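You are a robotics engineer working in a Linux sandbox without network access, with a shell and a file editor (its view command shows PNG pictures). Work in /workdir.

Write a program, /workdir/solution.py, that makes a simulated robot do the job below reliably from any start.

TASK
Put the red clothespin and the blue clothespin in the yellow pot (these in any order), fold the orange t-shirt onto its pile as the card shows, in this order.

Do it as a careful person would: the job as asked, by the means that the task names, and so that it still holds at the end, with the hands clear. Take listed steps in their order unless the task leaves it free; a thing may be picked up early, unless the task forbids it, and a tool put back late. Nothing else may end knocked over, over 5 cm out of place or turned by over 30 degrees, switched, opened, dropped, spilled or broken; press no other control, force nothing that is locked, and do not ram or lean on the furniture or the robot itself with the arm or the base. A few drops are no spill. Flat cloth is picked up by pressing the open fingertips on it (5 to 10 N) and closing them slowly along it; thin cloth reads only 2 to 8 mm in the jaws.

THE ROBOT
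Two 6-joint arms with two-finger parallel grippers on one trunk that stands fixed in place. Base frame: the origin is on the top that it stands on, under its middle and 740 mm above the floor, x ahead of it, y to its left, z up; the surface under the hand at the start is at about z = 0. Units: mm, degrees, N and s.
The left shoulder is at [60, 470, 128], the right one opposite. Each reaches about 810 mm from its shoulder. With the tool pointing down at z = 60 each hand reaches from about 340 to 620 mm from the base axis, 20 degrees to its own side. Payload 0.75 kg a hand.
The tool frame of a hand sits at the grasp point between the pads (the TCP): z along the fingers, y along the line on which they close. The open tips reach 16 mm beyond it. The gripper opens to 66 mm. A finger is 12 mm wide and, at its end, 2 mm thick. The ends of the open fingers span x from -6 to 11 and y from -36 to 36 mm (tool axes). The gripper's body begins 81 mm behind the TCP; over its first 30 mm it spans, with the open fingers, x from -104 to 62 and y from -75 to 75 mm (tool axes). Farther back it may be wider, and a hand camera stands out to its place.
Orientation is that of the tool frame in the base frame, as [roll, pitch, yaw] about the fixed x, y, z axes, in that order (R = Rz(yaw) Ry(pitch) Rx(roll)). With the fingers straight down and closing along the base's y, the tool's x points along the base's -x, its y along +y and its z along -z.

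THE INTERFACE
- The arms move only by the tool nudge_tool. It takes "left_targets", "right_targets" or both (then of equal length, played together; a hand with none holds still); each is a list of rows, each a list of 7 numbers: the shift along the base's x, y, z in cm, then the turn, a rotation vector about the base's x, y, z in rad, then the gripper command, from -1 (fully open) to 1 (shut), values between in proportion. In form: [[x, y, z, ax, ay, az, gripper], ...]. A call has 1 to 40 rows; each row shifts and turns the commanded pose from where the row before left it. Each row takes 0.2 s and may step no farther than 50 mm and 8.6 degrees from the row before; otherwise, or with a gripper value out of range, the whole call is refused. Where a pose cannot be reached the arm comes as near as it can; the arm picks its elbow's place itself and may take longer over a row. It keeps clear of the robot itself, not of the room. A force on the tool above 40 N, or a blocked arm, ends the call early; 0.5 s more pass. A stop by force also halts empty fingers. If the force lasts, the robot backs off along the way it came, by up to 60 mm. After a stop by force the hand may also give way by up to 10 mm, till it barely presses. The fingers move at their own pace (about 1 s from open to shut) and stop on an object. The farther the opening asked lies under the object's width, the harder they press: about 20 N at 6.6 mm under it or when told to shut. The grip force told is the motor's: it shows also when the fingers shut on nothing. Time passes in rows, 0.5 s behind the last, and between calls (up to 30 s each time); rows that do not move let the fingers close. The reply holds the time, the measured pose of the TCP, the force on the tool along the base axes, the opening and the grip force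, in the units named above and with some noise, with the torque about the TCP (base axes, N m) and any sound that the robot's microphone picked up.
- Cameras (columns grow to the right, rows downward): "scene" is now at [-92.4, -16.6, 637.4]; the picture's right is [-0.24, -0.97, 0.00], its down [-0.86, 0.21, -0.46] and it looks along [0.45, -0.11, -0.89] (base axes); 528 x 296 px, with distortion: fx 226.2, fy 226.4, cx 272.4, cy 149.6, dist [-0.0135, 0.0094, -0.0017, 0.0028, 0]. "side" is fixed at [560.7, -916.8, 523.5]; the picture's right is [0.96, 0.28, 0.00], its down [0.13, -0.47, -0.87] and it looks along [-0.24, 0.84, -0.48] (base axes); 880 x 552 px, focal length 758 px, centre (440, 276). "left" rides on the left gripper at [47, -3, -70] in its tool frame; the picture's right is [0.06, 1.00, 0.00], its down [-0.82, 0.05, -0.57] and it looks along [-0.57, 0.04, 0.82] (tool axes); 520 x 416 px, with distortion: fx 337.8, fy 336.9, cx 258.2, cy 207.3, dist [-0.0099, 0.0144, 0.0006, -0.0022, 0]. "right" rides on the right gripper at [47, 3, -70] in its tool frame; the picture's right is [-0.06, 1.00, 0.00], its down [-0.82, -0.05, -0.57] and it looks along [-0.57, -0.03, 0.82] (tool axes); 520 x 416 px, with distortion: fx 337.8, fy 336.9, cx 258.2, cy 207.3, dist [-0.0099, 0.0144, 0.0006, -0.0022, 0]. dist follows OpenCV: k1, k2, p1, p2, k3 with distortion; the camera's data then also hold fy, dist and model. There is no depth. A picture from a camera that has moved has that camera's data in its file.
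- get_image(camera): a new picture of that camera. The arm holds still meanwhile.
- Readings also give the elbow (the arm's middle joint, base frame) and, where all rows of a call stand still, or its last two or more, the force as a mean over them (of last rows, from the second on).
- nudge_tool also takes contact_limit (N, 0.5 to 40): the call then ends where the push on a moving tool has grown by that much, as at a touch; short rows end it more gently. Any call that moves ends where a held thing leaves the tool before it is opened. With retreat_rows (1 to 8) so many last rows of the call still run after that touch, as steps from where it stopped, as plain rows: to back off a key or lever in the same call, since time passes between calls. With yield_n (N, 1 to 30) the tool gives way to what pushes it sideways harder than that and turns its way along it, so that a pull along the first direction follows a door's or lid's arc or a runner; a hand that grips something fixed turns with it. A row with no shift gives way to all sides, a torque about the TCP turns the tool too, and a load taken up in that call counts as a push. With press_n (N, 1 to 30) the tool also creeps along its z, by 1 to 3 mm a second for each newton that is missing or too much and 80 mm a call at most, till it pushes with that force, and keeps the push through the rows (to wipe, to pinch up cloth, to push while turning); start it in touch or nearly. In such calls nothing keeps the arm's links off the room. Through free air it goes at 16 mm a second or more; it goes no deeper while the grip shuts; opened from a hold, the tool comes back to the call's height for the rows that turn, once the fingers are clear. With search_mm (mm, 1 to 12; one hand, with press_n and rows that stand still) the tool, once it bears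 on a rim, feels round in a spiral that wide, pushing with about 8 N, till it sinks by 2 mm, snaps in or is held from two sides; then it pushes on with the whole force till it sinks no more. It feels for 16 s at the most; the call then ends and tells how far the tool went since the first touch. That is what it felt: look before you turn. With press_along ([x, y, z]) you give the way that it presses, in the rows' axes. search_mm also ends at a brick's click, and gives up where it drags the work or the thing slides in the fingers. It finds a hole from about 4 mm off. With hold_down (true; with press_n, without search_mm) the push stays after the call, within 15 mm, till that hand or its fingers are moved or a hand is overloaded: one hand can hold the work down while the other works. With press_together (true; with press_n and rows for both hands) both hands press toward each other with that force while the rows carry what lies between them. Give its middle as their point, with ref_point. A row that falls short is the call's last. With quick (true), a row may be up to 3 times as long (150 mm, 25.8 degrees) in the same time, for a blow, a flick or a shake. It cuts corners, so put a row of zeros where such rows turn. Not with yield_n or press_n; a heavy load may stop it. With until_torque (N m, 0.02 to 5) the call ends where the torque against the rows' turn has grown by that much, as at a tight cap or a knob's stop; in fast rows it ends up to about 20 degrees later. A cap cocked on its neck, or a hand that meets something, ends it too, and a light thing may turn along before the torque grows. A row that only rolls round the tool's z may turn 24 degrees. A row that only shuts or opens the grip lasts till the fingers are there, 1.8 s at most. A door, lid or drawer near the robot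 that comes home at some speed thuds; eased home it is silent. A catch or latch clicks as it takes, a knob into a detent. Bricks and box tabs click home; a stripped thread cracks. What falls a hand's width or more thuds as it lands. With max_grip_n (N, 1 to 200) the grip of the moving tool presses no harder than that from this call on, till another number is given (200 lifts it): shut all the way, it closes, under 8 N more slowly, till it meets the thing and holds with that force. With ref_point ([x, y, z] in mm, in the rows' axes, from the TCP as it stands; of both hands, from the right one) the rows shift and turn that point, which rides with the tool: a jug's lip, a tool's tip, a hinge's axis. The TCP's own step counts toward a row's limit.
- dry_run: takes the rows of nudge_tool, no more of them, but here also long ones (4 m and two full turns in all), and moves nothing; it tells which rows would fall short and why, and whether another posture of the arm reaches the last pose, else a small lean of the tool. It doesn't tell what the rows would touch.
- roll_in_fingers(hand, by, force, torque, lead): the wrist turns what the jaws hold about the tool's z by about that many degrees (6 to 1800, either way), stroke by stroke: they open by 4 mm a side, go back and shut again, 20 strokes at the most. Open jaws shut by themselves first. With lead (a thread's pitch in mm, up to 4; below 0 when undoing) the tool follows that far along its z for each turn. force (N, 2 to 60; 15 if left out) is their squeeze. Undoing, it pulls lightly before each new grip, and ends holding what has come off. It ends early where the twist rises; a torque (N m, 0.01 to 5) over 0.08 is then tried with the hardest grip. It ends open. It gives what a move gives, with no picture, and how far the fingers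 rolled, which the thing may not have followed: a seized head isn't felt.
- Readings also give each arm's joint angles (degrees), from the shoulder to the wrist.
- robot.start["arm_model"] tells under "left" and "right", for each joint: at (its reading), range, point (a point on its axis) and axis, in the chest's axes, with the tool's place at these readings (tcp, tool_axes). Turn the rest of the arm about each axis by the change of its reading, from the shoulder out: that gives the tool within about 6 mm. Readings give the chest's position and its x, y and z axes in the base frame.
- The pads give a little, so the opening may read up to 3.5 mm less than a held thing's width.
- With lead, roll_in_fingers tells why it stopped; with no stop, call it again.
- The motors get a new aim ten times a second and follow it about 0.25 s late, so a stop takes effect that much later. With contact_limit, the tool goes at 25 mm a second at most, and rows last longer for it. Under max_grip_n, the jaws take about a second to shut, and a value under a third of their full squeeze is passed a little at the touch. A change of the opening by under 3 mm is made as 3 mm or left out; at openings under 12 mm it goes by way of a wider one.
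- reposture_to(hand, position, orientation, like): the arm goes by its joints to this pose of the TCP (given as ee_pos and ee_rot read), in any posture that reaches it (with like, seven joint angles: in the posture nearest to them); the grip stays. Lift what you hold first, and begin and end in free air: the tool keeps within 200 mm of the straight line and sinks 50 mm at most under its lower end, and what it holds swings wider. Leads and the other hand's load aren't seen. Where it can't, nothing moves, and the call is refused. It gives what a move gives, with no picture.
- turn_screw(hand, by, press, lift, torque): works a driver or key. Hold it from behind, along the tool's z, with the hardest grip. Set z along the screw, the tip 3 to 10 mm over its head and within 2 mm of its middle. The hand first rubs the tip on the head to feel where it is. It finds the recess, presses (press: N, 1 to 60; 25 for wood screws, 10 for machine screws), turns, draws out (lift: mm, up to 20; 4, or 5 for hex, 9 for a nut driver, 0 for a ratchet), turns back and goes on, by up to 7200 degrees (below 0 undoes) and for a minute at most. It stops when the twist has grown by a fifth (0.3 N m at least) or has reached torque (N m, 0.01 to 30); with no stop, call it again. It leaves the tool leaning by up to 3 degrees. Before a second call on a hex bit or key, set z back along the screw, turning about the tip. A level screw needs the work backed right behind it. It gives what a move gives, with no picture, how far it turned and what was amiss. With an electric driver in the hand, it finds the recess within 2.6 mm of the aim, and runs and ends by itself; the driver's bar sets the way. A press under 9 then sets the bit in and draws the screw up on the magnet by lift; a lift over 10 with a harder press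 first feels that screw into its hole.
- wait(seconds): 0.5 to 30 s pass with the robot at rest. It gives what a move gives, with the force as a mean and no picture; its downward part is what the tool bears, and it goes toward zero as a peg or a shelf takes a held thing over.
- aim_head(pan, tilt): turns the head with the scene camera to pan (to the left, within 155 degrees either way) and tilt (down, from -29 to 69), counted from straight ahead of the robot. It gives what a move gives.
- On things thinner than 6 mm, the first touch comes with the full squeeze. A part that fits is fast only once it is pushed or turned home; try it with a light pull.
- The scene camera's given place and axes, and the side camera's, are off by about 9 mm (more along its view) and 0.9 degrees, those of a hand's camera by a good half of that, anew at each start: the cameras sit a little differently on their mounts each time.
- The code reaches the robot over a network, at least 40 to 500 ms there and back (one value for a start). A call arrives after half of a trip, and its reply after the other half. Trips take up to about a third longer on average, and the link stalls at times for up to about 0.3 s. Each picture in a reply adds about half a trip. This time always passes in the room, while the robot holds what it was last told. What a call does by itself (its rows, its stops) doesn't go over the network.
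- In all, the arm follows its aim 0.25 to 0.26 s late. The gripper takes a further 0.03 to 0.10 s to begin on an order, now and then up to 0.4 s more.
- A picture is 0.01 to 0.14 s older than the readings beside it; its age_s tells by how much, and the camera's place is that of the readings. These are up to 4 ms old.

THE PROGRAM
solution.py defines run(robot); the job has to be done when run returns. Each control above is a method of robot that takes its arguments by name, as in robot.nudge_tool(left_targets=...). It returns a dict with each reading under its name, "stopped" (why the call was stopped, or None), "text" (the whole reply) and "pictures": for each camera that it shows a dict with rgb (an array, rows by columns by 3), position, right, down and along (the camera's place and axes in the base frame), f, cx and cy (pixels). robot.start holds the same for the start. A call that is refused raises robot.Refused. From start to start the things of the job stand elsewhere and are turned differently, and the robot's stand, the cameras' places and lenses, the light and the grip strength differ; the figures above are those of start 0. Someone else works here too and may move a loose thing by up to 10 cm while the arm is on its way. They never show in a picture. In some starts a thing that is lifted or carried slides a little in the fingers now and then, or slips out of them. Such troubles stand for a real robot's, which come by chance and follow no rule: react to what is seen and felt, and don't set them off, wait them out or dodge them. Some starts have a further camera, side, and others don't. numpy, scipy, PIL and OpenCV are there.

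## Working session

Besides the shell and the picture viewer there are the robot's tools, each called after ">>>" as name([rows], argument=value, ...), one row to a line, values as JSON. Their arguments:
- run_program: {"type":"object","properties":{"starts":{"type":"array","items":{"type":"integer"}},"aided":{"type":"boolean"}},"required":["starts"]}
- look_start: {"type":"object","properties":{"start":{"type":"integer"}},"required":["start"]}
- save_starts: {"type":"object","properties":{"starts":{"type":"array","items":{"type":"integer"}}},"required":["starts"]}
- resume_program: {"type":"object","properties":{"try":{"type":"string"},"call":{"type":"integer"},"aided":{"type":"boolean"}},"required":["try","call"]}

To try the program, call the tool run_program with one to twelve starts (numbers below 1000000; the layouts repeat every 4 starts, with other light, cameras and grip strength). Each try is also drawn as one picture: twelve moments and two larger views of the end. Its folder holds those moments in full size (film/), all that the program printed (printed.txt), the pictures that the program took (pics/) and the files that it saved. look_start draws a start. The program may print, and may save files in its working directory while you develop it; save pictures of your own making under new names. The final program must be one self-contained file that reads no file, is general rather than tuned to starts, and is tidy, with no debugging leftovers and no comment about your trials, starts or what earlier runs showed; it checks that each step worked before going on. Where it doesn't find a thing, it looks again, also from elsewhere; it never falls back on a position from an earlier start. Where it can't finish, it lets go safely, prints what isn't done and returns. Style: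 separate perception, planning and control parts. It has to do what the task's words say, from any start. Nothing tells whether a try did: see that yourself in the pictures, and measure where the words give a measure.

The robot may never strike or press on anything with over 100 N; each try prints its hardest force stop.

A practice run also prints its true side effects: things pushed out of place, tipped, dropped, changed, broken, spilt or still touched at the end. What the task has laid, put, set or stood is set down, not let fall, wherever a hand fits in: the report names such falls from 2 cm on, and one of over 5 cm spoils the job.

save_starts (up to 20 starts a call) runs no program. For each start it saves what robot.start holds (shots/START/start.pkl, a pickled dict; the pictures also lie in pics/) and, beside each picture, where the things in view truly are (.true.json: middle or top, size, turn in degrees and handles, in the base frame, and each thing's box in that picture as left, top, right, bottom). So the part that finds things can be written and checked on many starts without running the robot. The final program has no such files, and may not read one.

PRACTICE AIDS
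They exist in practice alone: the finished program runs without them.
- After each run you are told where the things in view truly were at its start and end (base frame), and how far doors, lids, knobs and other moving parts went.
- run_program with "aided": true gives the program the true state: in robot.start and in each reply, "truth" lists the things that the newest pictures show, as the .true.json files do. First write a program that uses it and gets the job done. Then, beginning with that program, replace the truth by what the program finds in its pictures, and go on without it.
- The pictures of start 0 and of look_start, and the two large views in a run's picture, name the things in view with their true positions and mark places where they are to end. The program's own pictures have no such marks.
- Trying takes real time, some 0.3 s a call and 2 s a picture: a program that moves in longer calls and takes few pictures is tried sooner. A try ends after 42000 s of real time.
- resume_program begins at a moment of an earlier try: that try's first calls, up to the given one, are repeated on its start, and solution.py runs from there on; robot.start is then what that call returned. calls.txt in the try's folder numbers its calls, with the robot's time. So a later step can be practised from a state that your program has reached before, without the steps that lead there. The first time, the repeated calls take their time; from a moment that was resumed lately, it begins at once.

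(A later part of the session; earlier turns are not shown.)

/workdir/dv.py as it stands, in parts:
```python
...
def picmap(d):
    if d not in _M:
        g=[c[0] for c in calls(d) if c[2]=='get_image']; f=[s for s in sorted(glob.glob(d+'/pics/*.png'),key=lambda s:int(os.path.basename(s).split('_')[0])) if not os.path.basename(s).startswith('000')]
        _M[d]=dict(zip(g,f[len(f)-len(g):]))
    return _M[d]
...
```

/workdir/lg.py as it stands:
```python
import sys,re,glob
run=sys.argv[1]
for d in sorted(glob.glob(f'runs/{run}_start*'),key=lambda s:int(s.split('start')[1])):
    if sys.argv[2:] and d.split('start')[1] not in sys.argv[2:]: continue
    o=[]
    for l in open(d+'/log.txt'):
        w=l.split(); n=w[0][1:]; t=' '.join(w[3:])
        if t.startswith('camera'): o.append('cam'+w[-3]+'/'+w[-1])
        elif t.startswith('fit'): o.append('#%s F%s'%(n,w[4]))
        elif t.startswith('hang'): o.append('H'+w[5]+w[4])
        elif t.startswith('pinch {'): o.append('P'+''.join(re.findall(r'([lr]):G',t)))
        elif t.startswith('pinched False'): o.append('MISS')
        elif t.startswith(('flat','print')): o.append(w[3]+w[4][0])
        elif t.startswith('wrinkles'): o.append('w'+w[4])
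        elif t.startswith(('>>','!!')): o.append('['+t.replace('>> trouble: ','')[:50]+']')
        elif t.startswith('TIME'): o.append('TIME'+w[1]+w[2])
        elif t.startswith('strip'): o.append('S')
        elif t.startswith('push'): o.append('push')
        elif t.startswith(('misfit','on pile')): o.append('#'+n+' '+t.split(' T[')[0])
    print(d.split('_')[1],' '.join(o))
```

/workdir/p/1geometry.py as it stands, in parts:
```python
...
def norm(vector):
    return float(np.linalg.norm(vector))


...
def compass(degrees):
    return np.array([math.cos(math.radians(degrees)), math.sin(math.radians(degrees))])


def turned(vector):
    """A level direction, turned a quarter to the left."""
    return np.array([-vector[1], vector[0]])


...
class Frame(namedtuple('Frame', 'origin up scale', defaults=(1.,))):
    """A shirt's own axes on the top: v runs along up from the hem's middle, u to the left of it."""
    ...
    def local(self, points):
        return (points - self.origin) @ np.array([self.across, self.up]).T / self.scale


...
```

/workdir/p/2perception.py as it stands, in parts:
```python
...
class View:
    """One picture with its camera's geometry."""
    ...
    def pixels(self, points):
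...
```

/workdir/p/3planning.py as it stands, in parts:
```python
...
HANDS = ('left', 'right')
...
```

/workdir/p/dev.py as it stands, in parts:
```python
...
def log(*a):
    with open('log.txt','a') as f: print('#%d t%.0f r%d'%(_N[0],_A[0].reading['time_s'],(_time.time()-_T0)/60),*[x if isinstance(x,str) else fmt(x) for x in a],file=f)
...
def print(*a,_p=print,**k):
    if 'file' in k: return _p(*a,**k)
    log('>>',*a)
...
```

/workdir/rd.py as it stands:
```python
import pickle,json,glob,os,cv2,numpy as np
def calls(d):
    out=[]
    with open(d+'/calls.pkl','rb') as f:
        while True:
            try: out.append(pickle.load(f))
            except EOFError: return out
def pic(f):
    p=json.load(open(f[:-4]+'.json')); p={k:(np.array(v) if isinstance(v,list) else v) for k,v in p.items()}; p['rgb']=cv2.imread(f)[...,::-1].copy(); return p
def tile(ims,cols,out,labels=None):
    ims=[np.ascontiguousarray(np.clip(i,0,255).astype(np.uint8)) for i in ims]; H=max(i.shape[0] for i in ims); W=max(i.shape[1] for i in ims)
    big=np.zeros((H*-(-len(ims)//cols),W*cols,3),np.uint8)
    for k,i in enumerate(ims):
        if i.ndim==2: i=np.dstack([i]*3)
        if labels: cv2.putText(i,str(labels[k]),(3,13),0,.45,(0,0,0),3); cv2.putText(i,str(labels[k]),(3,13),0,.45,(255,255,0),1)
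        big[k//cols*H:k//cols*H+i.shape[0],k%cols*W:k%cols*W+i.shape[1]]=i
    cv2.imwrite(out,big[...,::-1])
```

```bash
cd /workdir && ./py lg.py 024; ./py onp.py 024
```

```text
start44 cam7/0.7 #59 F-599 Hr206 Pl Hl518 Pr #90 F620 Plr #101 F584 flatT printF w22.4 #104 F922 Plr #115 F682 flatT printT #118 F1005 Plr #129 F691 flatT printF w4.4 #136 F890 S Plr S Plr push Plr #185 on pile (21 12 6) box([285,138] -4 229x183) box([285,133] -3 208x172) push push [>> Done.]
start45 cam8/0.6 #59 F-438 Hr258 Pl Hl424 Pr #88 F315 Pl Hl518 Pr #109 F747 Pl Hl508 Pr #130 F894 Plr #141 F409 flatF #144 F804 Plr #155 F631 flatT printT #158 F976 Plr #169 F706 flatT printF w4.8 #176 F903 S Plr S Plr push Plr #225 on pile (9 24 7) box([272,136] -3 210x183) box([255,136] -7 210x173) push push [>> Done.]
start46 cam7/0.4 #59 F-517 Hr322 Pl Hl522 Pr #86 F-14 Pl Hl522 Pr #107 F843 Plr MISS [the fingers found no cloth] #127 F411 Pl Hl364 Pr Hr520 Pl #159 F899 Plr #172 F348 flatF #175 F759 Plr #186 F683 flatT printF w5.6 #193 F903 S Plr S Plr push Plr #242 on pile (33 30 9) box([299,161] -18 217x206) box([315,151] -13 210x173) [the t-shirt does not lie neatly on the p] TIMEt388r121
start47 cam4/0.5 #58 F-568 Hr418 Pl Hl480 Pr #86 F-202 Pl Hl484 Pr #107 F800 Plr #118 F337 flatF #121 F725 Plr #132 F595 flatF #135 F985 Plr #146 F688 flatT printF w4.5 #153 F892 S Plr S Plr push Plr #202 on pile (21 13 6) box([319,151] -7 234x179) box([318,142] -9 212x176) push push push [>> Done.]
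start48 cam6/0.5 #59 F-597 Hr184 Pl Hl520 Pr #86 F862 Plr #101 F549 flatF #104 F1003 Plr #115 F643 flatT printT #118 F1000 Plr #129 F674 flatT printF w4.0 #136 F922 S Plr S Plr push Plr #187 on pile (43 49 18) box([272,118] -11 220x214) box([286,130] -3 209x171) [the t-shirt does not lie neatly on the p] push push #205 F-20 Pl Hl348 Pr Hr522 Pl #244 F397 Pl TIMEt381r120
start49 cam7/0.7 #59 F-439 Hr280 Pl Hl398 Pr Hr522 Pl #98 F864 Plr #109 F305 flatF #112 F744 Pr Hr526 Pl #135 F865 Plr #146 F537 flatF #149 F884 Plr #160 F613 flatT printF w8.5 #163 F945 Plr #174 F630 flatT printT #177 F947 Plr #188 F658 flatT printF w8.2 #195 F894 S Plr S Plr push Plr #244 on pile (24 25 8) box([267,126] -4 216x197) box([257,137] -6 212x173) push push [>> Done.]
start50 cam6/0.5 #59 F-531 Hr316 Pl Hl474 Pr #86 F294 Pl Hl520 Pr #107 F740 Pl Hl518 Pr #128 F926 Plr #141 F556 flatF #144 F834 Plr #155 F746 flatT printT #158 F1006 Plr #169 F719 flatT printF w5.2 #176 F884 S Plr S Plr push Plr #225 on pile (40 36 11) box([302,137] -22 223x211) box([314,134] -14 208x172) [the t-shirt does not lie neatly on the p] [!! stopped in row 5 (right hand): the force on the] [stopped in row 5 (right hand): the force] [!! stopped in row 3 (right hand): the force on the] [stopped in row 3 (right hand): the force] [!! stopped in row 3 (right hand): the force on the] [stopped in row 3 (right hand): the force] #245 F-84 Pl Hl360 [!! None [('left ', 'row 11 (row 11: the arm would ] [a pose was out of reach] [!! None [('right', 'row 1 (row 1: the arm would me] [a pose was out of reach] TIMEt395r120
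start51 cam3/0.8 #58 F-579 Hr390 Pl Hl488 Pr #85 F383 Pl Hl522 Pr #106 F761 Pr Hr506 Pl #127 F664 Plr #138 F496 flatF #141 F933 Plr #152 F699 flatT printF w3.3 #159 F915 S Plr S Plr push Plr #209 on pile (41 33 8) box([314,172] -5 252x178) box([318,160] -10 211x175) [the t-shirt does not lie neatly on the p] push push #227 F7 Pl Hl268 Pr Hr518 Pl TIMEt378r120
start52 cam7/0.6 #59 F-602 Hr196 Pl Hl522 Pr #86 F606 Plr #97 F593 flatT printT #100 F930 Plr #110 F700 flatT printF w6.2 #117 F899 S Plr S Plr push Plr #166 on pile (19 24 9) box([272,146] -8 231x184) box([283,149] -5 212x173) push push [>> Done.]
start53 cam7/0.7 #59 F-437 Hr274 Pl Hl442 Pr #88 F528 Plr #99 F627 flatF #102 F976 Plr #113 F677 flatT printT #116 F973 Plr #127 F714 flatT printF w4.1 #134 F888 S Plr S Plr push Plr #184 on pile (22 19 15) box([261,126] -6 217x193) box([257,133] -5 209x171) push push [>> Done.]
start54 cam7/0.5 #59 F-505 Hr312 Pl Hl486 Pr #86 F433 Pl Hl520 Pr #107 F559 Pl Hl520 Pr #128 F961 Plr #141 F506 flatF #144 F831 Plr #155 F725 flatT printT #158 F1018 Plr #169 F711 flatT printF w1.9 #176 F911 S Plr S Plr push Plr #225 on pile (24 22 7) box([296,145] -19 210x195) box([311,142] -15 207x171) [!! stopped in row 3 (right hand): the force on the] [stopped in row 3 (right hand): the force] [!! stopped in row 3 (right hand): the force on the] [stopped in row 3 (right hand): the force] [!! stopped in row 4 (right hand): the force on the] [stopped in row 4 (right hand): the force] [!! stopped in row 3 (right hand): the force on the] [stopped in row 3 (right hand): the force] [!! stopped in row 3 (right hand): the force on the] [stopped in row 3 (right hand): the force] [!! stopped in row 3 (right hand): the force on the] [stopped in row 3 (right hand): the force] [!! stopped in row 3 (right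 hand): the force on the] [stopped in row 3 (right hand): the force] [!! stopped in row 3 (right hand): the force on the] [stopped in row 3 (right hand): the force] [>> Not done: the pile is not back in its place]
start55 cam3/0.5 #58 F-617 Hr382 Pl Hl520 Pr [!! stopped in row 15 (left hand): the held thing l] [stopped in row 15 (left hand): the held] #85 F-517 Pl Hl352 Pr Hr512 Pl #117 F846 Pl Hl520 Pr #138 F930 Plr #149 F570 flatF #152 F946 Plr #163 F707 flatT printF w7.1 #166 F981 Plr #177 F699 flatT printT #180 F993 Plr #191 F733 flatT printF w5.9 #198 F907 S Plr S Plr push Plr #247 on pile (31 17 6) box([315,155] -10 239x181) box([314,148] -10 208x173) push push [>> Done.]
44 185 mid [5. 5.] corners [[111, 83], [-99, 93], [-94, -87], [97, -85]] top 78.0 z 56.0
45 225 mid [28.  6.] corners [[121, 92], [-90, 72], [-64, -96], [129, -75]] top 78.0 z 55.0
46 242 mid [-10.  10.] corners [[100, 85], [-99, 112], [-118, -87], [79, -85]] top 81.0 z 56.0
47 202 mid [ 8. 10.] corners [[108, 90], [-123, 67], [-90, -82], [111, -68]] top 81.0 z 57.0
48 187 mid [ 1. -5.] corners [[109, 84], [-78, 107], [-110, -105], [87, -93]] top 75.0 z 51.0
49 244 mid [23.  1.] corners [[118, 89], [-95, 72], [-74, -106], [120, -75]] top 77.0 z 56.0
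50 225 mid [-2.  8.] corners [[116, 91], [-94, 98], [-129, -80], [87, -77]] top 85.0 z 55.0
51 209 mid [-1. 13.] corners [[100, 97], [-118, 90], [-106, -90], [93, -64]] top 80.0 z 58.0
52 166 mid [6. 3.] corners [[114, 83], [-125, 70], [-109, -84], [98, -91]] top 80.0 z 56.0
53 184 mid [16. -3.] corners [[115, 87], [-103, 56], [-77, -116], [121, -83]] top 77.0 z 55.0
54 225 mid [-8.  1.] corners [[93, 85], [-108, 87], [-118, -84], [88, -89]] top 81.0 z 56.0
55 247 mid [ 6. 10.] corners [[109, 94], [-111, 89], [-97, -84], [95, -79]] top 82.0 z 58.0
```

View /workdir/tmp/a.png

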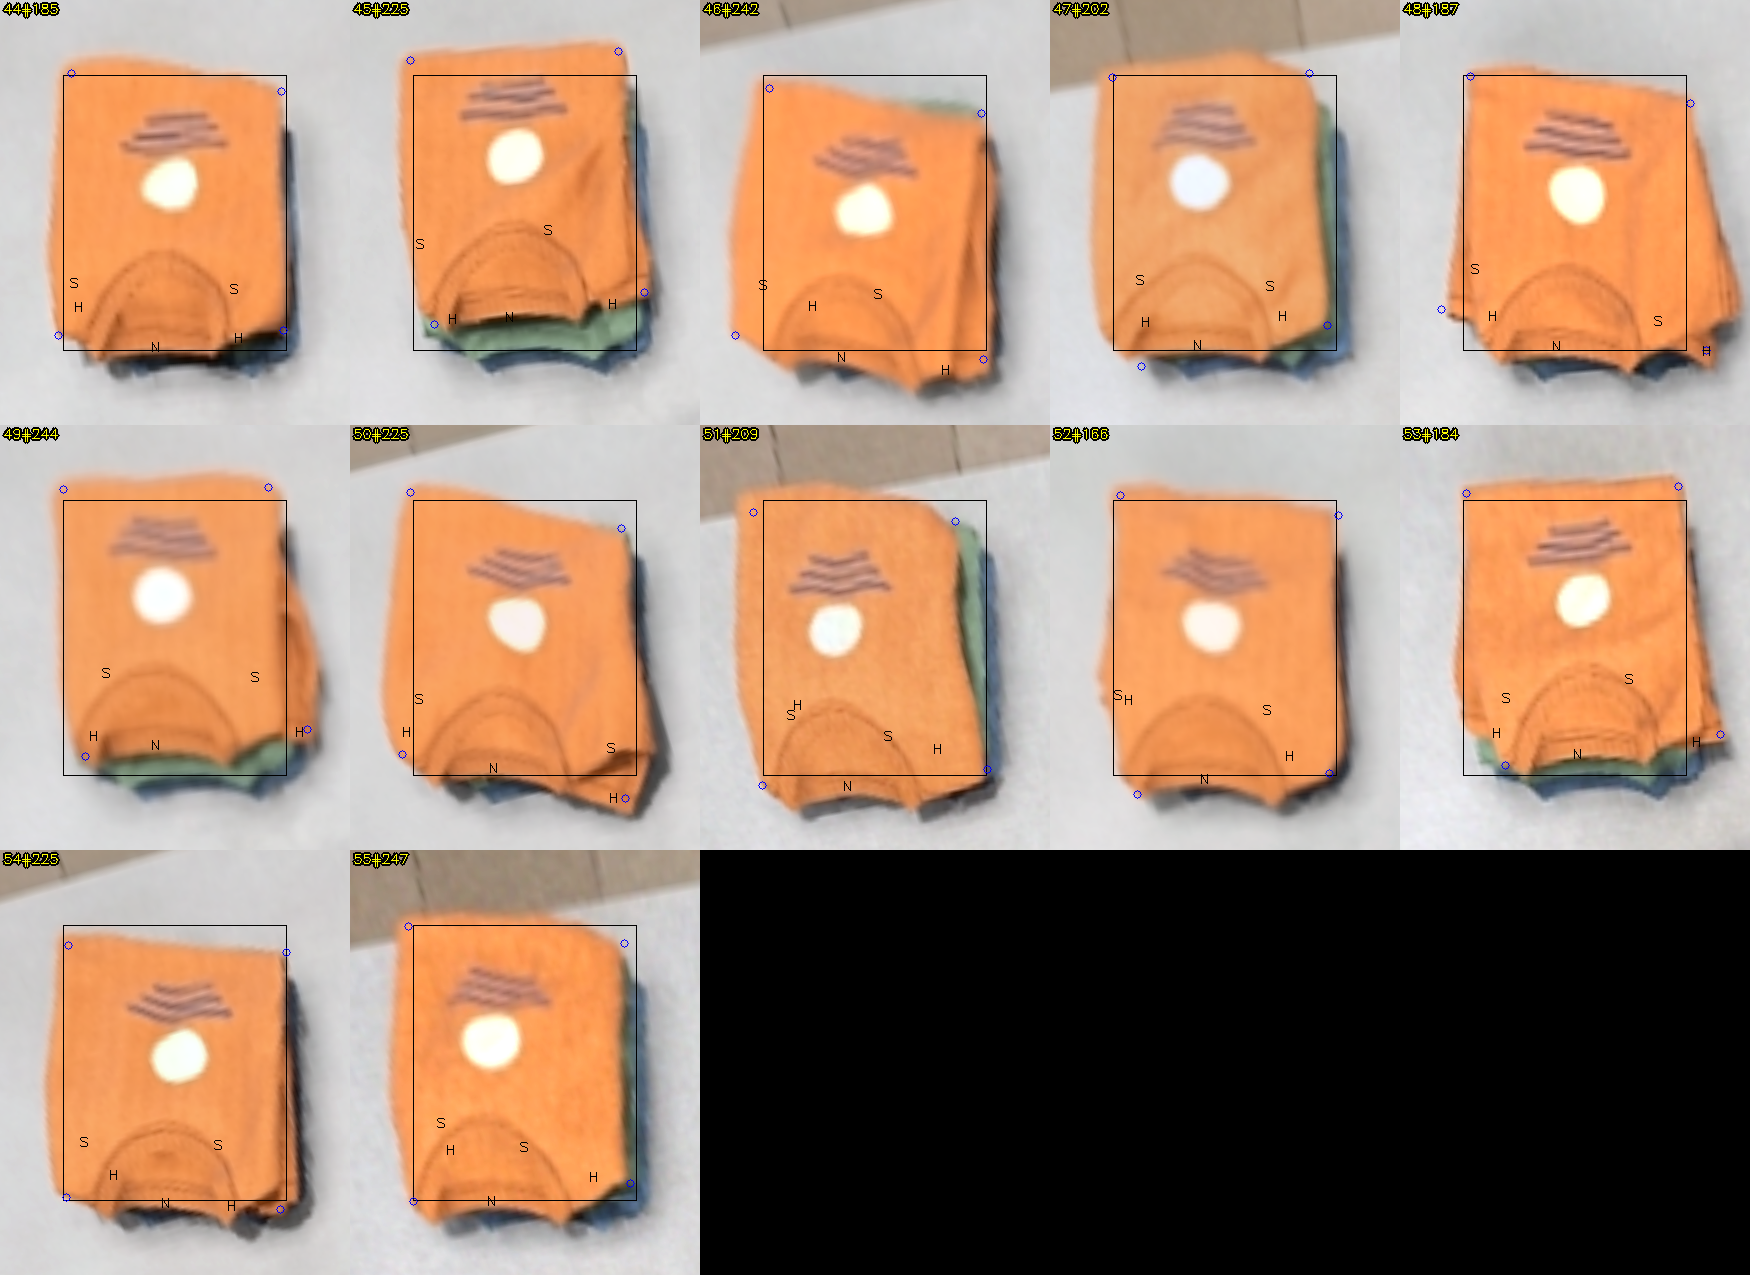

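```bash
cd /workdir && cat > tmp/q1.py <<'E'
from dv import *
import sys
for st,a,b in [(54,228,232),(54,234,236),(44,188,194),(47,205,210),(55,250,255)]:
    d=f'runs/024_start{st}'
    print('==',st)
    for c in calls(d):
        if a<=c[0]<=b and c[2]!='get_image':
            r=c[4]; kw=c[3]
            n=len(kw.get('right_targets',kw.get('left_targets',[])))
            h='right' if 'right_targets' in kw else 'left'
            print(c[0],c[2],h,n,{k:v for k,v in kw.items() if 'targets' not in k},r[h+'_ee_pos'],r[h+'_ee_rot'],'F',r[h+'_ft_force'],'T',r[h+'_ft_torque'],'J',r[h+'_joint angles'],'aim',np.round(c[5][h][0]),r['stopped'] and r['stopped'][:30])
E
./py tmp/q1.py; cat runs/024_start54/printed.txt | head; ls runs/024_start54/film
```

```text
== 54
228 nudge_tool right 13 {'quick': True} [270.8, 2.9, 34.5] [179.1, 30.9, -106.6] F [0.5, 0.7, 3.0] T [-0.07, 0.04, 0.0] J [63.8, 23.1, 0.0, 102.5, 13.9, 24.6, -21.0] aim [ 200. -400.  285.] None
229 nudge_tool right 1 {} [270.8, 3.8, 23.9] [179.2, 31.0, -106.4] F [-0.7, -3.2, 10.0] T [-0.22, 0.52, 0.24] J [63.8, 24.4, 0.0, 102.8, 15.1, 23.0, -22.5] aim [274.  12.  24.] None
230 nudge_tool right 9 {} [275.0, 13.9, 23.9] [179.1, 30.7, -106.3] F [3.2, 8.6, 0.9] T [-0.05, 0.13, -0.04] J [63.8, 26.2, 0.0, 99.6, 14.2, 24.7, -21.6] aim [275.  14.  12.] stopped in row 3 (right hand):
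231 nudge_tool right 1 {} [275.0, 13.8, 23.9] [179.1, 30.8, -106.3] F [2.8, 7.2, 0.1] T [-0.04, 0.08, -0.05] J [63.8, 26.2, 0.0, 99.6, 14.3, 24.7, -21.6] aim [277.  22.  10.] None
232 nudge_tool right 11 {'max_grip_n': 200, 'quick': True} [200.0, -398.2, 306.0] [-179.9, 0.2, -139.4] F [-0.8, 1.5, -4.4] T [0.05, -0.04, -0.05] J [27.3, -35.6, 0.0, 106.3, -0.1, 109.1, -13.4] aim [277.  22.  10.] None
== 54
234 nudge_tool right 13 {'quick': True} [272.7, 1.7, 46.2] [-179.8, 32.4, -105.9] F [0.1, -0.7, 2.5] T [-0.09, 0.05, -0.05] J [63.6, 21.4, 0.0, 103.2, 13.4, 24.0, -21.2] aim [ 200. -400.  285.] None
235 nudge_tool right 1 {} [273.7, 3.5, 24.4] [-179.8, 32.5, -105.9] F [-0.7, -3.4, 8.9] T [-0.21, 0.35, 0.26] J [63.7, 24.1, 0.0, 103.8, 15.4, 20.7, -23.4] aim [274.  12.  24.] None
236 nudge_tool right 9 {} [275.6, 11.2, 24.5] [-180.0, 32.3, -105.7] F [2.4, 7.6, 1.0] T [-0.11, 0.19, 0.02] J [63.8, 25.3, 0.0, 101.6, 15.0, 21.9, -23.0] aim [273.  15.   0.] stopped in row 3 (right hand):
== 44
188 nudge_tool right 12 {'quick': True} [274.4, -13.6, 34.5] [179.3, 31.0, -94.2] F [0.5, 1.4, 2.7] T [-0.09, 0.05, 0.05] J [59.4, 22.3, 0.0, 103.9, 29.7, 29.1, -49.7] aim [ 200. -400.  285.] None
189 nudge_tool right 1 {} [275.6, -12.0, 22.1] [179.2, 31.0, -94.5] F [0.0, -0.3, 3.2] T [-0.14, 0.09, 0.04] J [59.4, 24.0, 0.0, 104.0, 31.2, 27.6, -51.1] aim [275.  -2.  24.] None
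190 nudge_tool right 8 {} [290.4, 146.0, 19.4] [179.5, 31.0, -93.4] F [-6.0, -12.5, 4.5] T [0.08, -0.11, 0.05] J [66.2, 51.3, 0.0, 53.9, 15.0, 46.6, -28.1] aim [276.   1.  12.] None
191 nudge_tool right 4 {} [280.5, 108.7, 133.7] [178.3, 28.9, -93.5] F [-0.9, -0.8, -5.3] T [0.07, 0.01, 0.02] J [65.4, 37.8, 0.0, 56.0, 13.5, 60.3, -25.7] aim [287. 159.  13.] None
192 nudge_tool right 9 {'max_grip_n': 200, 'quick': True} [193.5, -397.3, 292.8] [179.5, -1.4, -140.2] F [-0.7, -0.6, -4.8] T [0.1, -0.01, -0.07] J [28.3, -36.4, 0.0, 109.4, 0.2, 108.4, -11.5] aim [285. 119. 150.] None
194 nudge_tool left 11 {'quick': True} [283.4, 107.5, 35.0] [-179.7, -32.2, 86.7] F [1.1, -2.0, 2.2] T [0.1, 0.04, -0.07] J [65.0, 40.4, 0.0, 72.0, -14.4, 96.6, -26.2] aim [200. 400. 285.] None
== 47
205 nudge_tool right 13 {'quick': True} [294.8, -1.7, 33.4] [179.2, 31.2, -99.9] F [1.4, 1.3, 3.3] T [-0.09, 0.04, 0.02] J [59.0, 24.9, 0.0, 99.8, 24.8, 28.4, -40.4] aim [ 200. -400.  285.] None
206 nudge_tool right 1 {} [295.4, -1.3, 23.0] [179.1, 31.3, -100.2] F [1.4, 1.6, 2.8] T [-0.11, 0.11, 0.05] J [59.0, 26.1, 0.0, 100.2, 26.1, 26.8, -41.7] aim [296.   7.  24.] None
207 nudge_tool right 9 {} [325.3, 150.6, 16.4] [178.8, 30.6, -96.0] F [-7.0, -15.4, 2.8] T [0.11, -0.03, 0.05] J [63.5, 57.2, 0.0, 42.7, 14.4, 52.4, -26.9] aim [295.   8.  13.] None
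208 nudge_tool right 4 {} [314.3, 117.5, 129.5] [177.9, 28.7, -95.6] F [0.3, 4.3, -4.2] T [-0.05, 0.08, 0.07] J [62.9, 44.3, 0.0, 45.0, 13.4, 65.0, -25.1] aim [324. 165.  13.] None
209 nudge_tool right 10 {'max_grip_n': 200, 'quick': True} [201.6, -395.7, 294.7] [179.2, -1.0, -140.1] F [-1.1, 0.4, -2.9] T [0.1, -0.02, -0.11] J [26.9, -35.0, 0.0, 108.3, 0.6, 107.9, -12.8] aim [321. 125. 150.] None
== 55
250 nudge_tool right 13 {'quick': True} [288.8, 4.4, 31.1] [179.1, 31.0, -101.7] F [0.5, 1.5, 3.2] T [-0.08, 0.05, 0.02] J [60.5, 25.4, 0.0, 99.4, 21.9, 27.4, -35.2] aim [ 200. -400.  285.] None
251 nudge_tool right 1 {} [287.2, 6.4, 23.3] [179.0, 31.1, -101.8] F [1.3, 1.3, 3.9] T [-0.12, 0.1, 0.07] J [60.8, 26.4, 0.0, 99.6, 22.7, 26.2, -35.7] aim [288.  14.  24.] None
252 nudge_tool right 9 {} [321.7, 163.8, 16.6] [179.1, 32.6, -97.2] F [-6.6, -16.6, 2.7] T [0.12, -0.03, 0.02] J [64.5, 58.7, 0.0, 40.5, 13.7, 50.6, -24.4] aim [286.  16.  16.] None
253 nudge_tool right 4 {} [309.9, 130.9, 128.8] [178.3, 28.8, -96.9] F [-0.7, -0.6, -4.2] T [0.09, 0.01, 0.07] J [64.2, 47.4, 0.0, 39.5, 11.5, 66.6, -21.5] aim [322. 175.  15.] None
254 nudge_tool right 11 {'max_grip_n': 200, 'quick': True} [199.2, -395.8, 296.0] [179.4, -0.5, -140.0] F [1.0, 2.2, 2.6] T [0.11, -0.04, -0.1] J [27.5, -35.6, 0.0, 108.3, 0.5, 107.9, -12.4] aim [318. 136. 150.] None
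00_0s.png
01_23s.png
02_62s.png
03_96s.png
04_141s.png
05_202s.png
06_257s.png
07_302s.png
08_303s.png
09_341s.png
10_376s.png
11_408s.png
```

View /workdir/runs/024_start54/film.png

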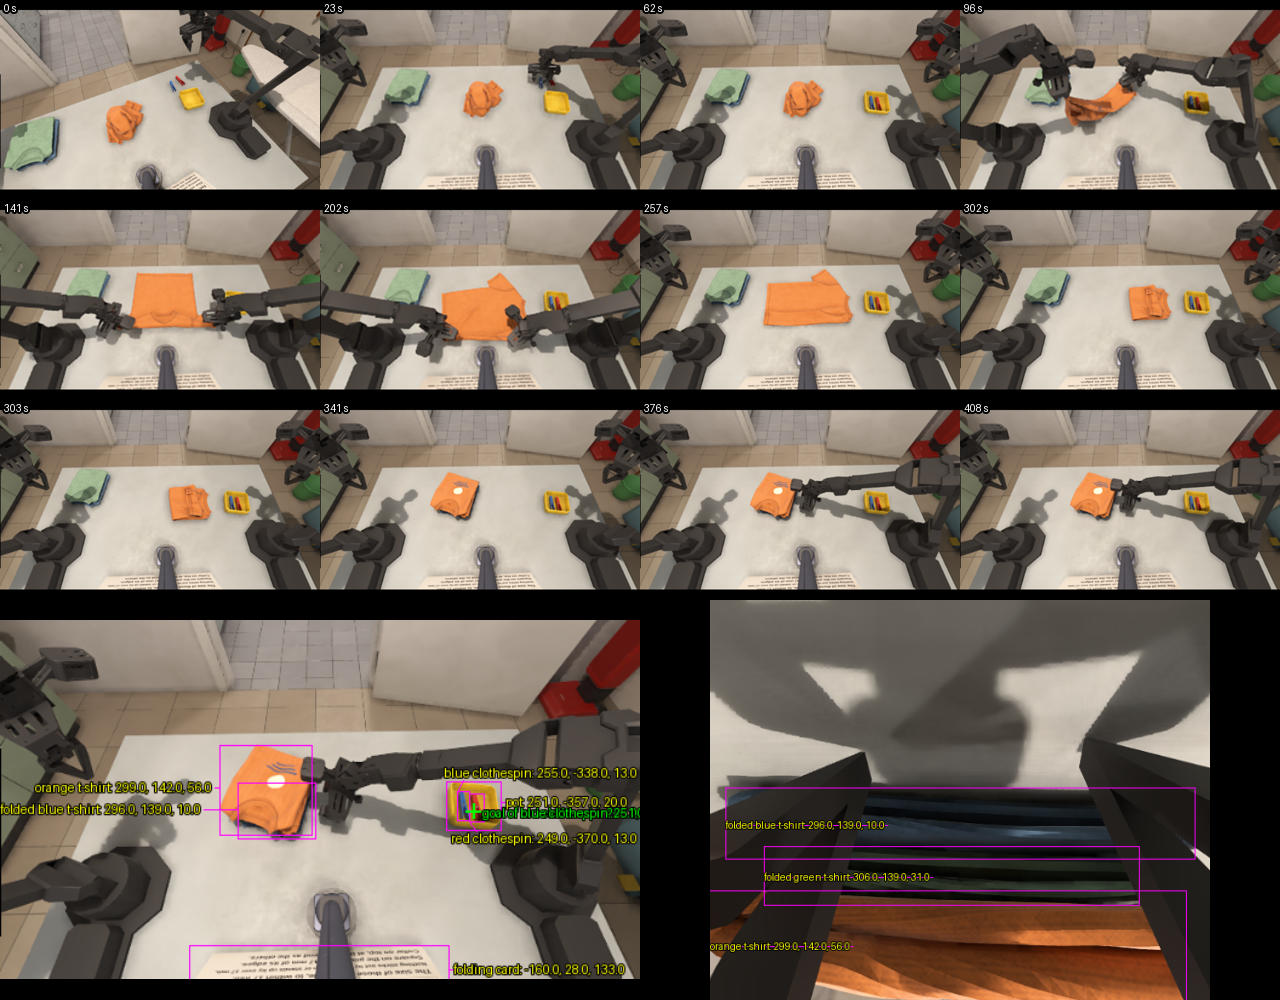

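```bash
cd /workdir
cat > tmp/q2.py <<'E'
from dv import *
run=sys.argv[1]
for st in [44,48,52,45,49,53,46,50,54,47,51,55]:
    d=f'runs/{run}_start{st}'; L=open(d+'/log.txt').read().split('\n')
    i=[k for k,l in enumerate(L) if ' on pile ' in l][0]; n=int(L[i].split()[0][1:]); nl=int(L[i-1].split()[0][1:]); npn=int(L[i-2].split()[0][1:])
    C=calls(d)
    def TT(n):
        T={}
        for c in C:
            if c[0]<=n:
                for t in c[4].get('truth') or []: T[t['name']]=t
        return T
    T0,T1=TT(npn),TT(n); g0,g1=T0['folded green t-shirt'],T1['folded green t-shirt']
    ax=compass(g1['yaw']-90); mid=np.array(g1['centre'][:2]); B=np.array([ax,turned(ax)]); loc=lambda p:((np.array(p)[...,:2]-mid)@B.T).round().astype(int).tolist()
    est=re.findall(r'box\(\[(\S+)\] (\S+)',L[i])[1]; e=np.array(eval(est[0]))-6*ax
    c=[c for c in C if c[0]<=nl and 'left_ee_pos' in c[4]][-1]; r=c[4]; H={}
    for h in HANDS:
        R=Rotation.from_euler('xyz',r[h+'_ee_rot'],degrees=True).as_matrix(); H[h]=np.array(r[h+'_ee_pos'])+16*R[:,2]
    o=T1['orange t-shirt']; oh=TT(nl+1)['orange t-shirt']
    print(st,'pile',mid,round(g1['yaw']-90),'before',loc(g0['centre']),'est',loc(e),est[1],'| hands',loc(H['left']),loc(H['right']),'| held',loc(oh['corners']),loc(oh['neck']),'| end',loc(o['corners']),loc(o['neck']))
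print(o); print(g1)
E
./py tmp/q2.py 024
```

```text
44 pile [281. 132.] -4 before [-6, -1] est [-2, 1] -3 | hands [92, 65] [92, -58] | held [[111, 83], [-99, 93], [-94, -87], [97, -85]] [-107, 16] | end [[111, 83], [-99, 93], [-94, -87], [97, -85]] [-107, 16]
48 pile [279. 131.] -5 before [0, 0] est [1, 0] -3 | hands [96, 64] [95, -59] | held [[109, 84], [-78, 107], [-110, -105], [87, -93]] [-107, 15] | end [[109, 84], [-78, 107], [-110, -105], [87, -93]] [-107, 15]
52 pile [275. 146.] -7 before [-3, 0] est [2, 4] -5 | hands [95, 66] [91, -55] | held [[114, 83], [-125, 70], [-109, -84], [98, -91]] [-113, 16] | end [[114, 83], [-125, 70], [-109, -84], [98, -91]] [-113, 16]
45 pile [246. 134.] -8 before [-2, 1] est [3, 3] -7 | hands [100, 67] [102, -59] | held [[121, 92], [-90, 72], [-64, -96], [129, -75]] [-84, 12] | end [[121, 92], [-90, 72], [-64, -96], [129, -75]] [-84, 12]
49 pile [249. 136.] -7 before [0, 0] est [2, 2] -6 | hands [98, 68] [102, -61] | held [[118, 89], [-95, 72], [-74, -106], [120, -75]] [-86, 16] | end [[118, 89], [-95, 72], [-74, -106], [120, -75]] [-86, 16]
53 pile [246. 133.] -7 before [0, 0] est [5, 1] -5 | hands [102, 66] [103, -61] | held [[115, 87], [-103, 56], [-77, -116], [121, -83]] [-92, -2] | end [[115, 87], [-103, 56], [-77, -116], [121, -83]] [-92, -2]
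46 pile [312. 149.] -13 before [-4, -1] est [-4, 3] -13 | hands [95, 59] [83, -59] | held [[100, 85], [-99, 112], [-118, -87], [79, -85]] [-115, 27] | end [[100, 85], [-99, 112], [-118, -87], [79, -85]] [-115, 27]
50 pile [306. 131.] -15 before [0, 0] est [1, 5] -14 | hands [99, 68] [94, -54] | held [[116, 91], [-94, 98], [-129, -80], [87, -77]] [-104, 25] | end [[116, 91], [-94, 98], [-129, -80], [87, -77]] [-104, 25]
54 pile [306. 139.] -17 before [-4, 0] est [-2, 4] -15 | hands [93, 64] [84, -53] | held [[93, 85], [-108, 87], [-118, -84], [88, -89]] [-112, 8] | end [[93, 85], [-108, 87], [-118, -84], [88, -89]] [-112, 8]
47 pile [308. 138.] -10 before [0, 0] est [3, 6] -9 | hands [98, 68] [96, -54] | held [[108, 90], [-123, 67], [-90, -82], [111, -68]] [-105, 22] | end [[108, 90], [-123, 67], [-90, -82], [111, -68]] [-105, 22]
51 pile [311. 154.] -11 before [-5, 0] est [0, 7] -10 | hands [96, 69] [94, -52] | held [[100, 97], [-118, 90], [-106, -90], [93, -64]] [-118, 22] | end [[100, 97], [-118, 90], [-106, -90], [93, -64]] [-118, 22]
55 pile [310. 142.] -11 before [-5, 0] est [-3, 7] -10 | hands [95, 67] [92, -57] | held [[109, 94], [-111, 89], [-97, -84], [95, -79]] [-110, 26] | end [[109, 94], [-111, 89], [-97, -84], [95, -79]] [-110, 26]
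{'name': 'orange t-shirt', 'centre': [318.0, 151.0, 58.0], 'corners': [[435.0, 213.0, 58.0], [218.0, 251.0, 50.0], [199.0, 78.0, 64.0], [388.0, 46.0, 51.0]], 'top_z': 82.0, 'own_corners': [[210.0, 106.0, 43.0], [253.0, 214.0, 47.0], [276.0, 217.0, 68.0], [244.0, 155.0, 69.0]], 'lies_open': 0.28, 'neck': [207.0, 189.0, 44.0]}
{'name': 'folded green t-shirt', 'centre': [310.0, 142.0, 31.0], 'size': [189.0, 229.0, 21.0], 'yaw': 79.0, 'tilt': 0, 'foot_top_z': [21.0, 42.0]}
```

```bash
cd /workdir && cat > tmp/q3.py <<'E'
from dv import *
run=sys.argv[1]
for st in [44,48,52,45,49,53,46,50,54,47,51,55]:
    d=f'runs/{run}_start{st}'; L=open(d+'/log.txt').read().split('\n'); o=[]
    F=None
    for l in L:
        w=l.split()
        if len(w)<4: continue
        if w[3]=='track': F=Frame(np.array(eval(w[4]),float),compass(float(w[5])))
        m=re.search(r' T(\[\S+)',l)
        if w[3]=='strip' and F is not None or w[3]=='packet':
            o.append(w[3]+' '+(l.split('packet')[1].split(' T[')[0] if w[3]=='packet' else '')+(' H'+str(F.local(np.array(eval(m[1]),float))[:4].round().astype(int).tolist()) if m else ''))
        if ' on pile ' in l: break
    print(st,' | '.join(o))
E
./py tmp/q3.py 024; cat seq.py; cat rd.py
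```

```text
44 strip  H[[-30, 5], [25, 1], [66, 361], [-48, 362]] | packet  (2 8 9) (225 222 227) H[[-40, 324], [39, 317], [66, 364], [-45, 362]]
48 strip  H[[-46, 2], [16, 13], [65, 363], [-25, 367]] | packet  (2 6 9) (226 221 223) H[[-49, 322], [35, 338], [66, 368], [-20, 366]]
52 strip  H[[-42, 3], [14, 3], [67, 364], [-35, 355]] | packet  (2 0 13) (218 213 216) H[[-37, 335], [36, 346], [74, 366], [-35, 356]]
45 strip  H[[-48, 1], [19, 6], [67, 365], [-37, 366]] | packet  (1 10 5) (229 227 228) H[[-68, 326], [34, 335], [73, 368], [-34, 367]]
49 strip  H[[-62, 4], [20, 8], [48, 367], [-80, 364]] | packet  (1 11 9) (229 225 228) H[[-39, 343], [28, 325], [48, 370], [-78, 363]]
53 strip  H[[-48, -3], [10, 12], [57, 364], [-39, 358]] | packet  (6 1 7) (222 218 216) H[[-50, 316], [23, 323], [55, 366], [-39, 357]]
46 strip  H[[-33, 0], [11, 3], [73, 354], [-30, 368]] | packet  (5 6 8) (224 220 219) H[[-38, 314], [29, 316], [70, 360], [-29, 365]]
50 strip  H[[-34, 3], [29, -2], [67, 359], [-43, 370]] | packet  (7 9 10) (230 222 223) H[[-25, 334], [43, 311], [65, 369], [-40, 370]]
54 strip  H[[-24, 4], [22, 4], [71, 364], [-39, 369]] | packet  (9 9 13) (232 224 223) H[[-25, 316], [46, 313], [67, 367], [-38, 369]]
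47 strip  H[[-40, 9], [9, 10], [55, 366], [-65, 373]] | packet  (2 3 9) (221 216 219) H[[-29, 328], [31, 325], [54, 369], [-64, 373]]
51 strip  H[[-32, 7], [-2, 18], [54, 361], [-43, 360]] | packet  (5 10 7) (204 206 208) H[[-44, 322], [25, 329], [56, 366], [-41, 358]]
55 strip  H[[-47, 9], [5, 16], [53, 361], [-25, 373]] | packet  (1 0 8) (220 216 219) H[[-52, 322], [28, 328], [53, 359], [-22, 371]]
# seq.py RUN starts..: top views of the last fold sequence (flat, near, pinched, far, hem, on pile)
from dv import *
run=sys.argv[1]; k=float(os.environ.get('K',1.6)); ims=[];lab=[]; sel=[int(c) for c in os.environ.get('SEL','012345')]
import dv
dv.X0,dv.X1,dv.Y0,dv.Y1=500,70,300,-270
for st in sys.argv[2:]:
    d=f'runs/{run}_start{st}'; L=open(d+'/log.txt').read().split('\n'); pm=picmap(d)
    n0=[int(l.split()[0][1:]) for l in L if ' strip ' in l]
    if not n0: continue
    n0=max(n for n in [int(l.split()[0][1:]) for l in L if ' wrinkles ' in l] if n<n0[-1]); ns=[n for n,f in pm.items() if n>=n0 and 'scene' in f]
    on=[int(l.split()[0][1:]) for l in L if ' on pile ' in l]; ns=(ns+[None]*5)[:5]+(on[-1:] or [None])
    for i in sel:
        n=ns[i]; ims.append(top(scene(d,n),(4,8,8,10,16,52)[i],k) if n else np.zeros((9,9,3),np.uint8)); lab.append(f'{st}#{n}')
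tile(ims,int(os.environ.get('COLS',len(sel))),'tmp/a.png',lab)
import pickle,json,glob,os,cv2,numpy as np
def calls(d):
    out=[]
    with open(d+'/calls.pkl','rb') as f:
        while True:
            try: out.append(pickle.load(f))
            except EOFError: return out
def pic(f):
    p=json.load(open(f[:-4]+'.json')); p={k:(np.array(v) if isinstance(v,list) else v) for k,v in p.items()}; p['rgb']=cv2.imread(f)[...,::-1].copy(); return p
def tile(ims,cols,out,labels=None):
    ims=[np.ascontiguousarray(np.clip(i,0,255).astype(np.uint8)) for i in ims]; H=max(i.shape[0] for i in ims); W=max(i.shape[1] for i in ims)
    big=np.zeros((H*-(-len(ims)//cols),W*cols,3),np.uint8)
    for k,i in enumerate(ims):
        if i.ndim==2: i=np.dstack([i]*3)
        if labels: cv2.putText(i,str(labels[k]),(3,13),0,.45,(0,0,0),3); cv2.putText(i,str(labels[k]),(3,13),0,.45,(255,255,0),1)
        big[k//cols*H:k//cols*H+i.shape[0],k%cols*W:k%cols*W+i.shape[1]]=i
    cv2.imwrite(out,big[...,::-1])
```

```bash
cd /workdir && for s in 44 45 46 47 48 49 50 51 52 53 54 55; do echo $s $(ls runs/024_start$s/pics | grep -c side) $(grep -B2 ' on pile ' runs/024_start$s/log.txt | head -2 | cut -d' ' -f1,4- | sed 's/e\[0,0,0\]//g' | tr '\n' ' '); done
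```

```text
44 38 #178 pinched True l [310,-53,7] L27 g6.8 | r [187,-40,12] L26 g4.9 #182 let go l [378,190,62] e[-8,2,-8] L45 g4.9 | r [368,67,64] e[-9,3,-6] L65 g4.2
45 46 #218 pinched True l [308,-57,15] L26 g6.6 | r [184,-50,13] L26 g6.6 #222 let go l [354,187,64] e[-5,1,-6] L44 g5.9 | r [339,62,56] e[-4,-1,-14] L50 g6.3
46 40 #235 pinched True l [314,-22,8] L26 g3.1 | r [194,-32,10] L27 g3.5 #239 let go l [418,185,62] e[-6,-2,-8] L45 g2.3 | r [379,73,68] e[-15,6,-2] L57 g3.5
47 42 #195 pinched True l [316,-51,13] L27 g7.0 | r [192,-35,13] L27 g7.3 #199 let go l [416,187,61] e[-7,0,-9] L45 g6.5 | r [393,69,61] e[-10,3,-9] L66 g5.9
48 42 #180 pinched True l [303,-44,11] L26 g5.9 | r [182,-43,8] L26 g3.2 #184 let go l [380,187,61] e[-6,0,-9] L45 g5.6 | r [368,64,60] e[-11,1,-10] L66 g2.9
49 50 #237 pinched True l [299,-73,15] L26 g7.8 | r [175,-53,13] L26 g6.2 #241 let go l [354,191,64] e[-5,3,-6] L45 g6.9 | r [343,63,57] e[-4,-2,-13] L53 g5.1
50 44 #218 pinched True l [314,-38,11] L27 g6.2 | r [190,-44,4] L26 g1.8 #222 let go l [419,171,61] e[-4,0,-9] L45 g5.6 | r [383,55,63] e[-10,4,-7] L53 g1.2
51 42 #201 pinched True l [316,-44,12] L26 g5.3 | r [195,-17,14] L27 g3.4 #206 let go l [419,203,63] e[-6,-1,-7] L45 g4.9 | r [394,85,58] e[-9,3,-12] L71 g2.7
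52 34 #159 pinched True l [304,-26,11] L27 g6.4 | r [182,-33,11] L27 g6.2 #163 let go l [377,200,62] e[-8,0,-8] L45 g5.6 | r [359,80,64] e[-14,3,-6] L64 g5.3
53 38 #177 pinched True l [313,-63,14] L26 g7.8 | r [190,-53,11] L27 g6.8 #181 let go l [355,186,65] e[-5,2,-5] L45 g6.5 | r [341,60,55] e[-6,-1,-15] L52 g6.2
54 44 #218 pinched True l [323,-31,8] L26 g3.9 | r [198,-38,8] L27 g4.8 #222 let go l [414,173,60] e[-7,-2,-10] L45 g2.8 | r [370,64,70] e[-17,8,0] L52 g4.8
55 46 #240 pinched True l [297,-30,12] L26 g7.2 | r [174,-28,17] L27 g5.5 #244 let go l [416,189,62] e[-5,-1,-8] L45 g6.9 | r [389,69,60] e[-8,1,-10] L62 g4.5
```

```bash
cd /workdir && K=1.25 SEL=134 COLS=3 ./py seq.py 024 49 53 48 44
```

```text
(no output)
```

View /workdir/tmp/a.png

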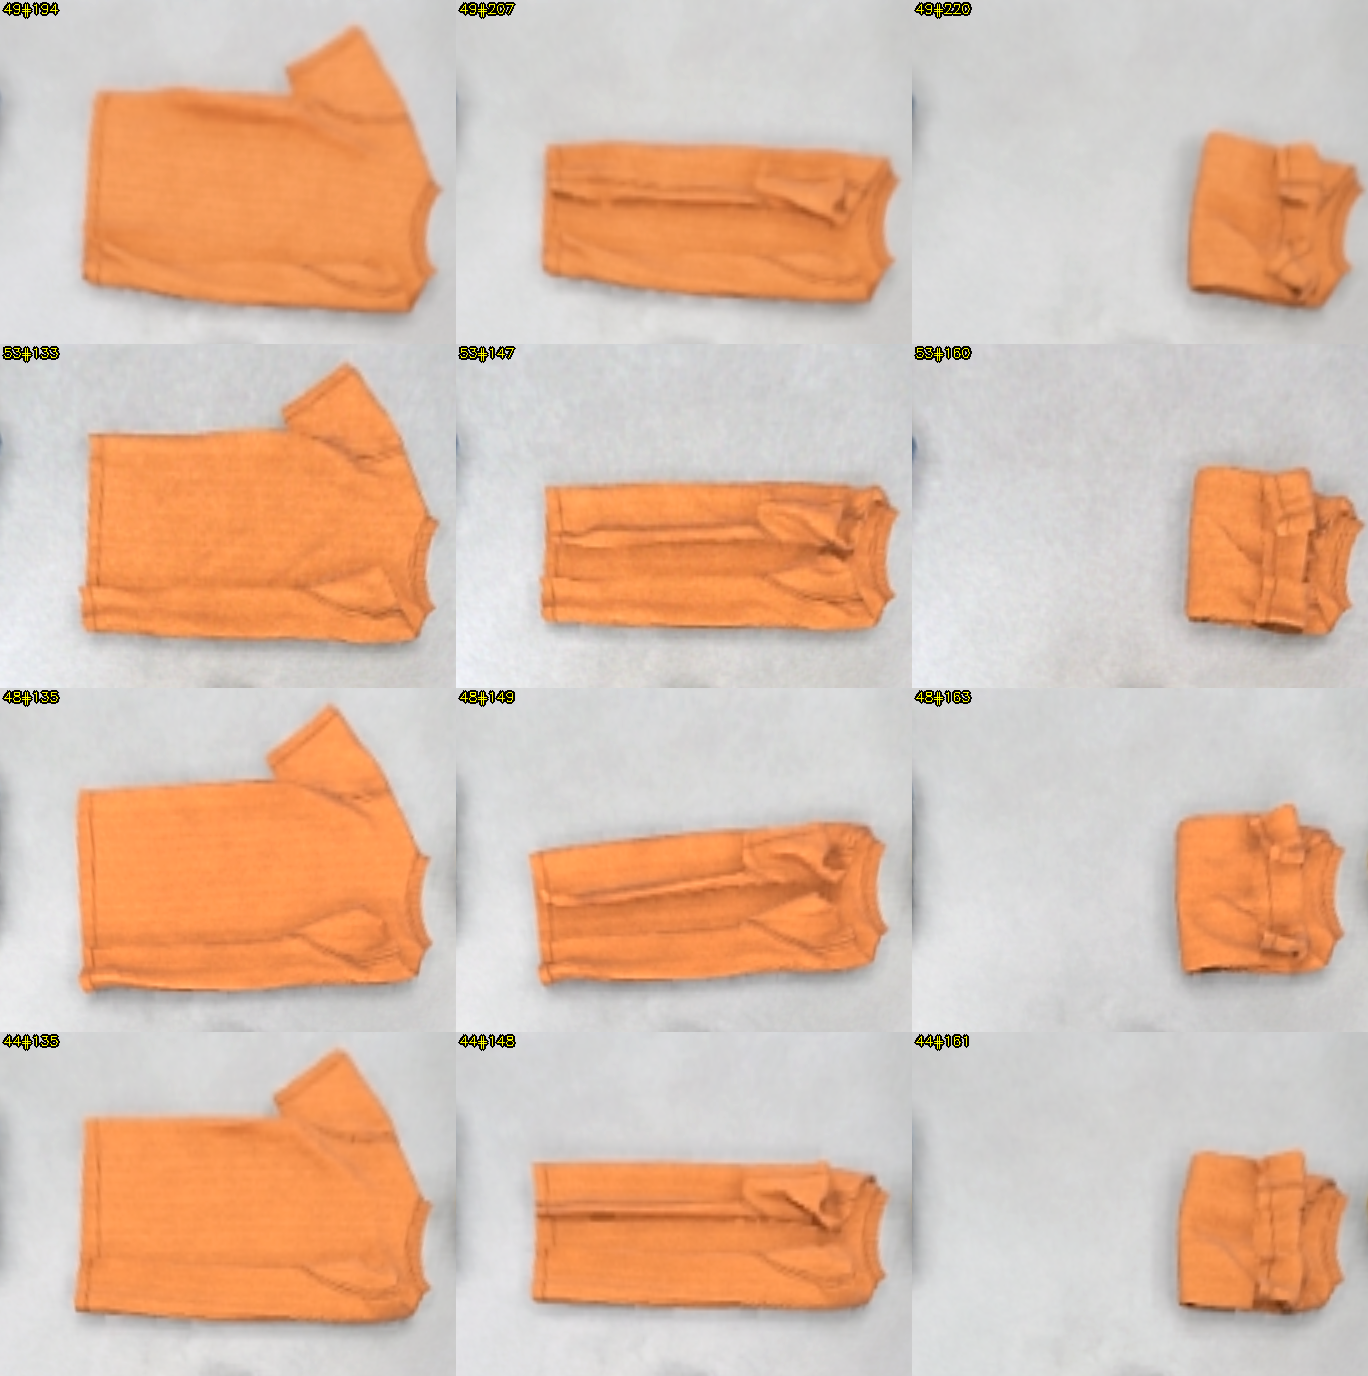

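```bash
cd /workdir && ls runs/019*/pics runs/020*/pics | tr '\n' ' '; cat mont.py
```

```text
runs/019_start9/pics: 113_left.json 113_left.png 114_right.json 114_right.png 116_left.json 116_left.png 117_right.json 117_right.png 120_side.json 120_side.png 122_side.json 122_side.png 123_scene.json 123_scene.png 125_side.json 125_side.png 127_side.json 127_side.png 128_left.json 128_left.png 129_right.json 129_right.png 132_scene.json 132_scene.png 133_side.json 133_side.png 135_right.json 135_right.png  runs/020_start9/pics: 113_left.json 113_left.png 114_right.json 114_right.png 116_left.json 116_left.png 117_right.json 117_right.png 120_side.json 120_side.png import sys,glob,cv2,numpy as np,os
# mont.py out cols width files...
out,cols,w=sys.argv[1],int(sys.argv[2]),int(sys.argv[3])
ims=[]
for f in sys.argv[4:]:
    im=cv2.imread(f); h=int(im.shape[0]*w/im.shape[1]); im=cv2.resize(im,(w,h),interpolation=cv2.INTER_AREA if w<im.shape[1] else cv2.INTER_CUBIC)
    p=f.split('/'); lab=(p[1][:3]+p[1][9:]+' ' if p[0]=='runs' else '')+os.path.basename(f)[:-4]
    cv2.putText(im,lab,(3,13),0,0.45,(0,0,0),3);cv2.putText(im,lab,(3,13),0,0.45,(0,255,255),1); ims.append(im)
rows=[]
for i in range(0,len(ims),cols):
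    r=ims[i:i+cols]; H=max(x.shape[0] for x in r)
    r=[np.vstack([x,np.zeros((H-x.shape[0],w,3),np.uint8)]) for x in r]+[np.zeros((H,w,3),np.uint8)]*(cols-len(r))
    rows.append(np.hstack(r))
cv2.imwrite(out,np.vstack(rows))
```

```bash
cd /workdir && ./py - <<'E'
from dv import *
ims=[];lab=[]
for f,AT in [('runs/019_start9/pics/120_side.png',(260,-60,130)),('runs/019_start9/pics/122_side.png',(160,120,130)),('runs/019_start9/pics/125_side.png',(220,130,100)),('runs/019_start9/pics/127_side.png',(290,130,70))]:
    v=View(pic(f)); AT=np.array(AT,float); c=v.pixels(AT); W=560; s=W/(2*200*v.lens[0,0]/norm(AT-v.eye)); H=480
    ims.append(cv2.warpAffine(v.rgb,np.array([[s,0,W/2-s*c[0]],[0,s,H/2-s*c[1]]]),(W,H),flags=cv2.INTER_CUBIC)); lab.append(f[-12:])
for st in (49,53,48,50,46):
    d=f'runs/024_start{st}'; n=[int(l.split()[0][1:]) for l in open(d+'/log.txt') if ' on pile ' in l][0]; f=picmap(d)[n+1]
    v=View(pic(f)); AT=np.array((270,130,50.)); c=v.pixels(AT); W=560; s=W/(2*170*v.lens[0,0]/norm(AT-v.eye)); H=330
    ims.append(cv2.warpAffine(v.rgb,np.array([[s,0,W/2-s*c[0]],[0,s,H/2-s*c[1]]]),(W,H),flags=cv2.INTER_CUBIC)); lab.append(str(st))
tile(ims,3,'tmp/a.png',lab)
E
```

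```text
(no output)
```

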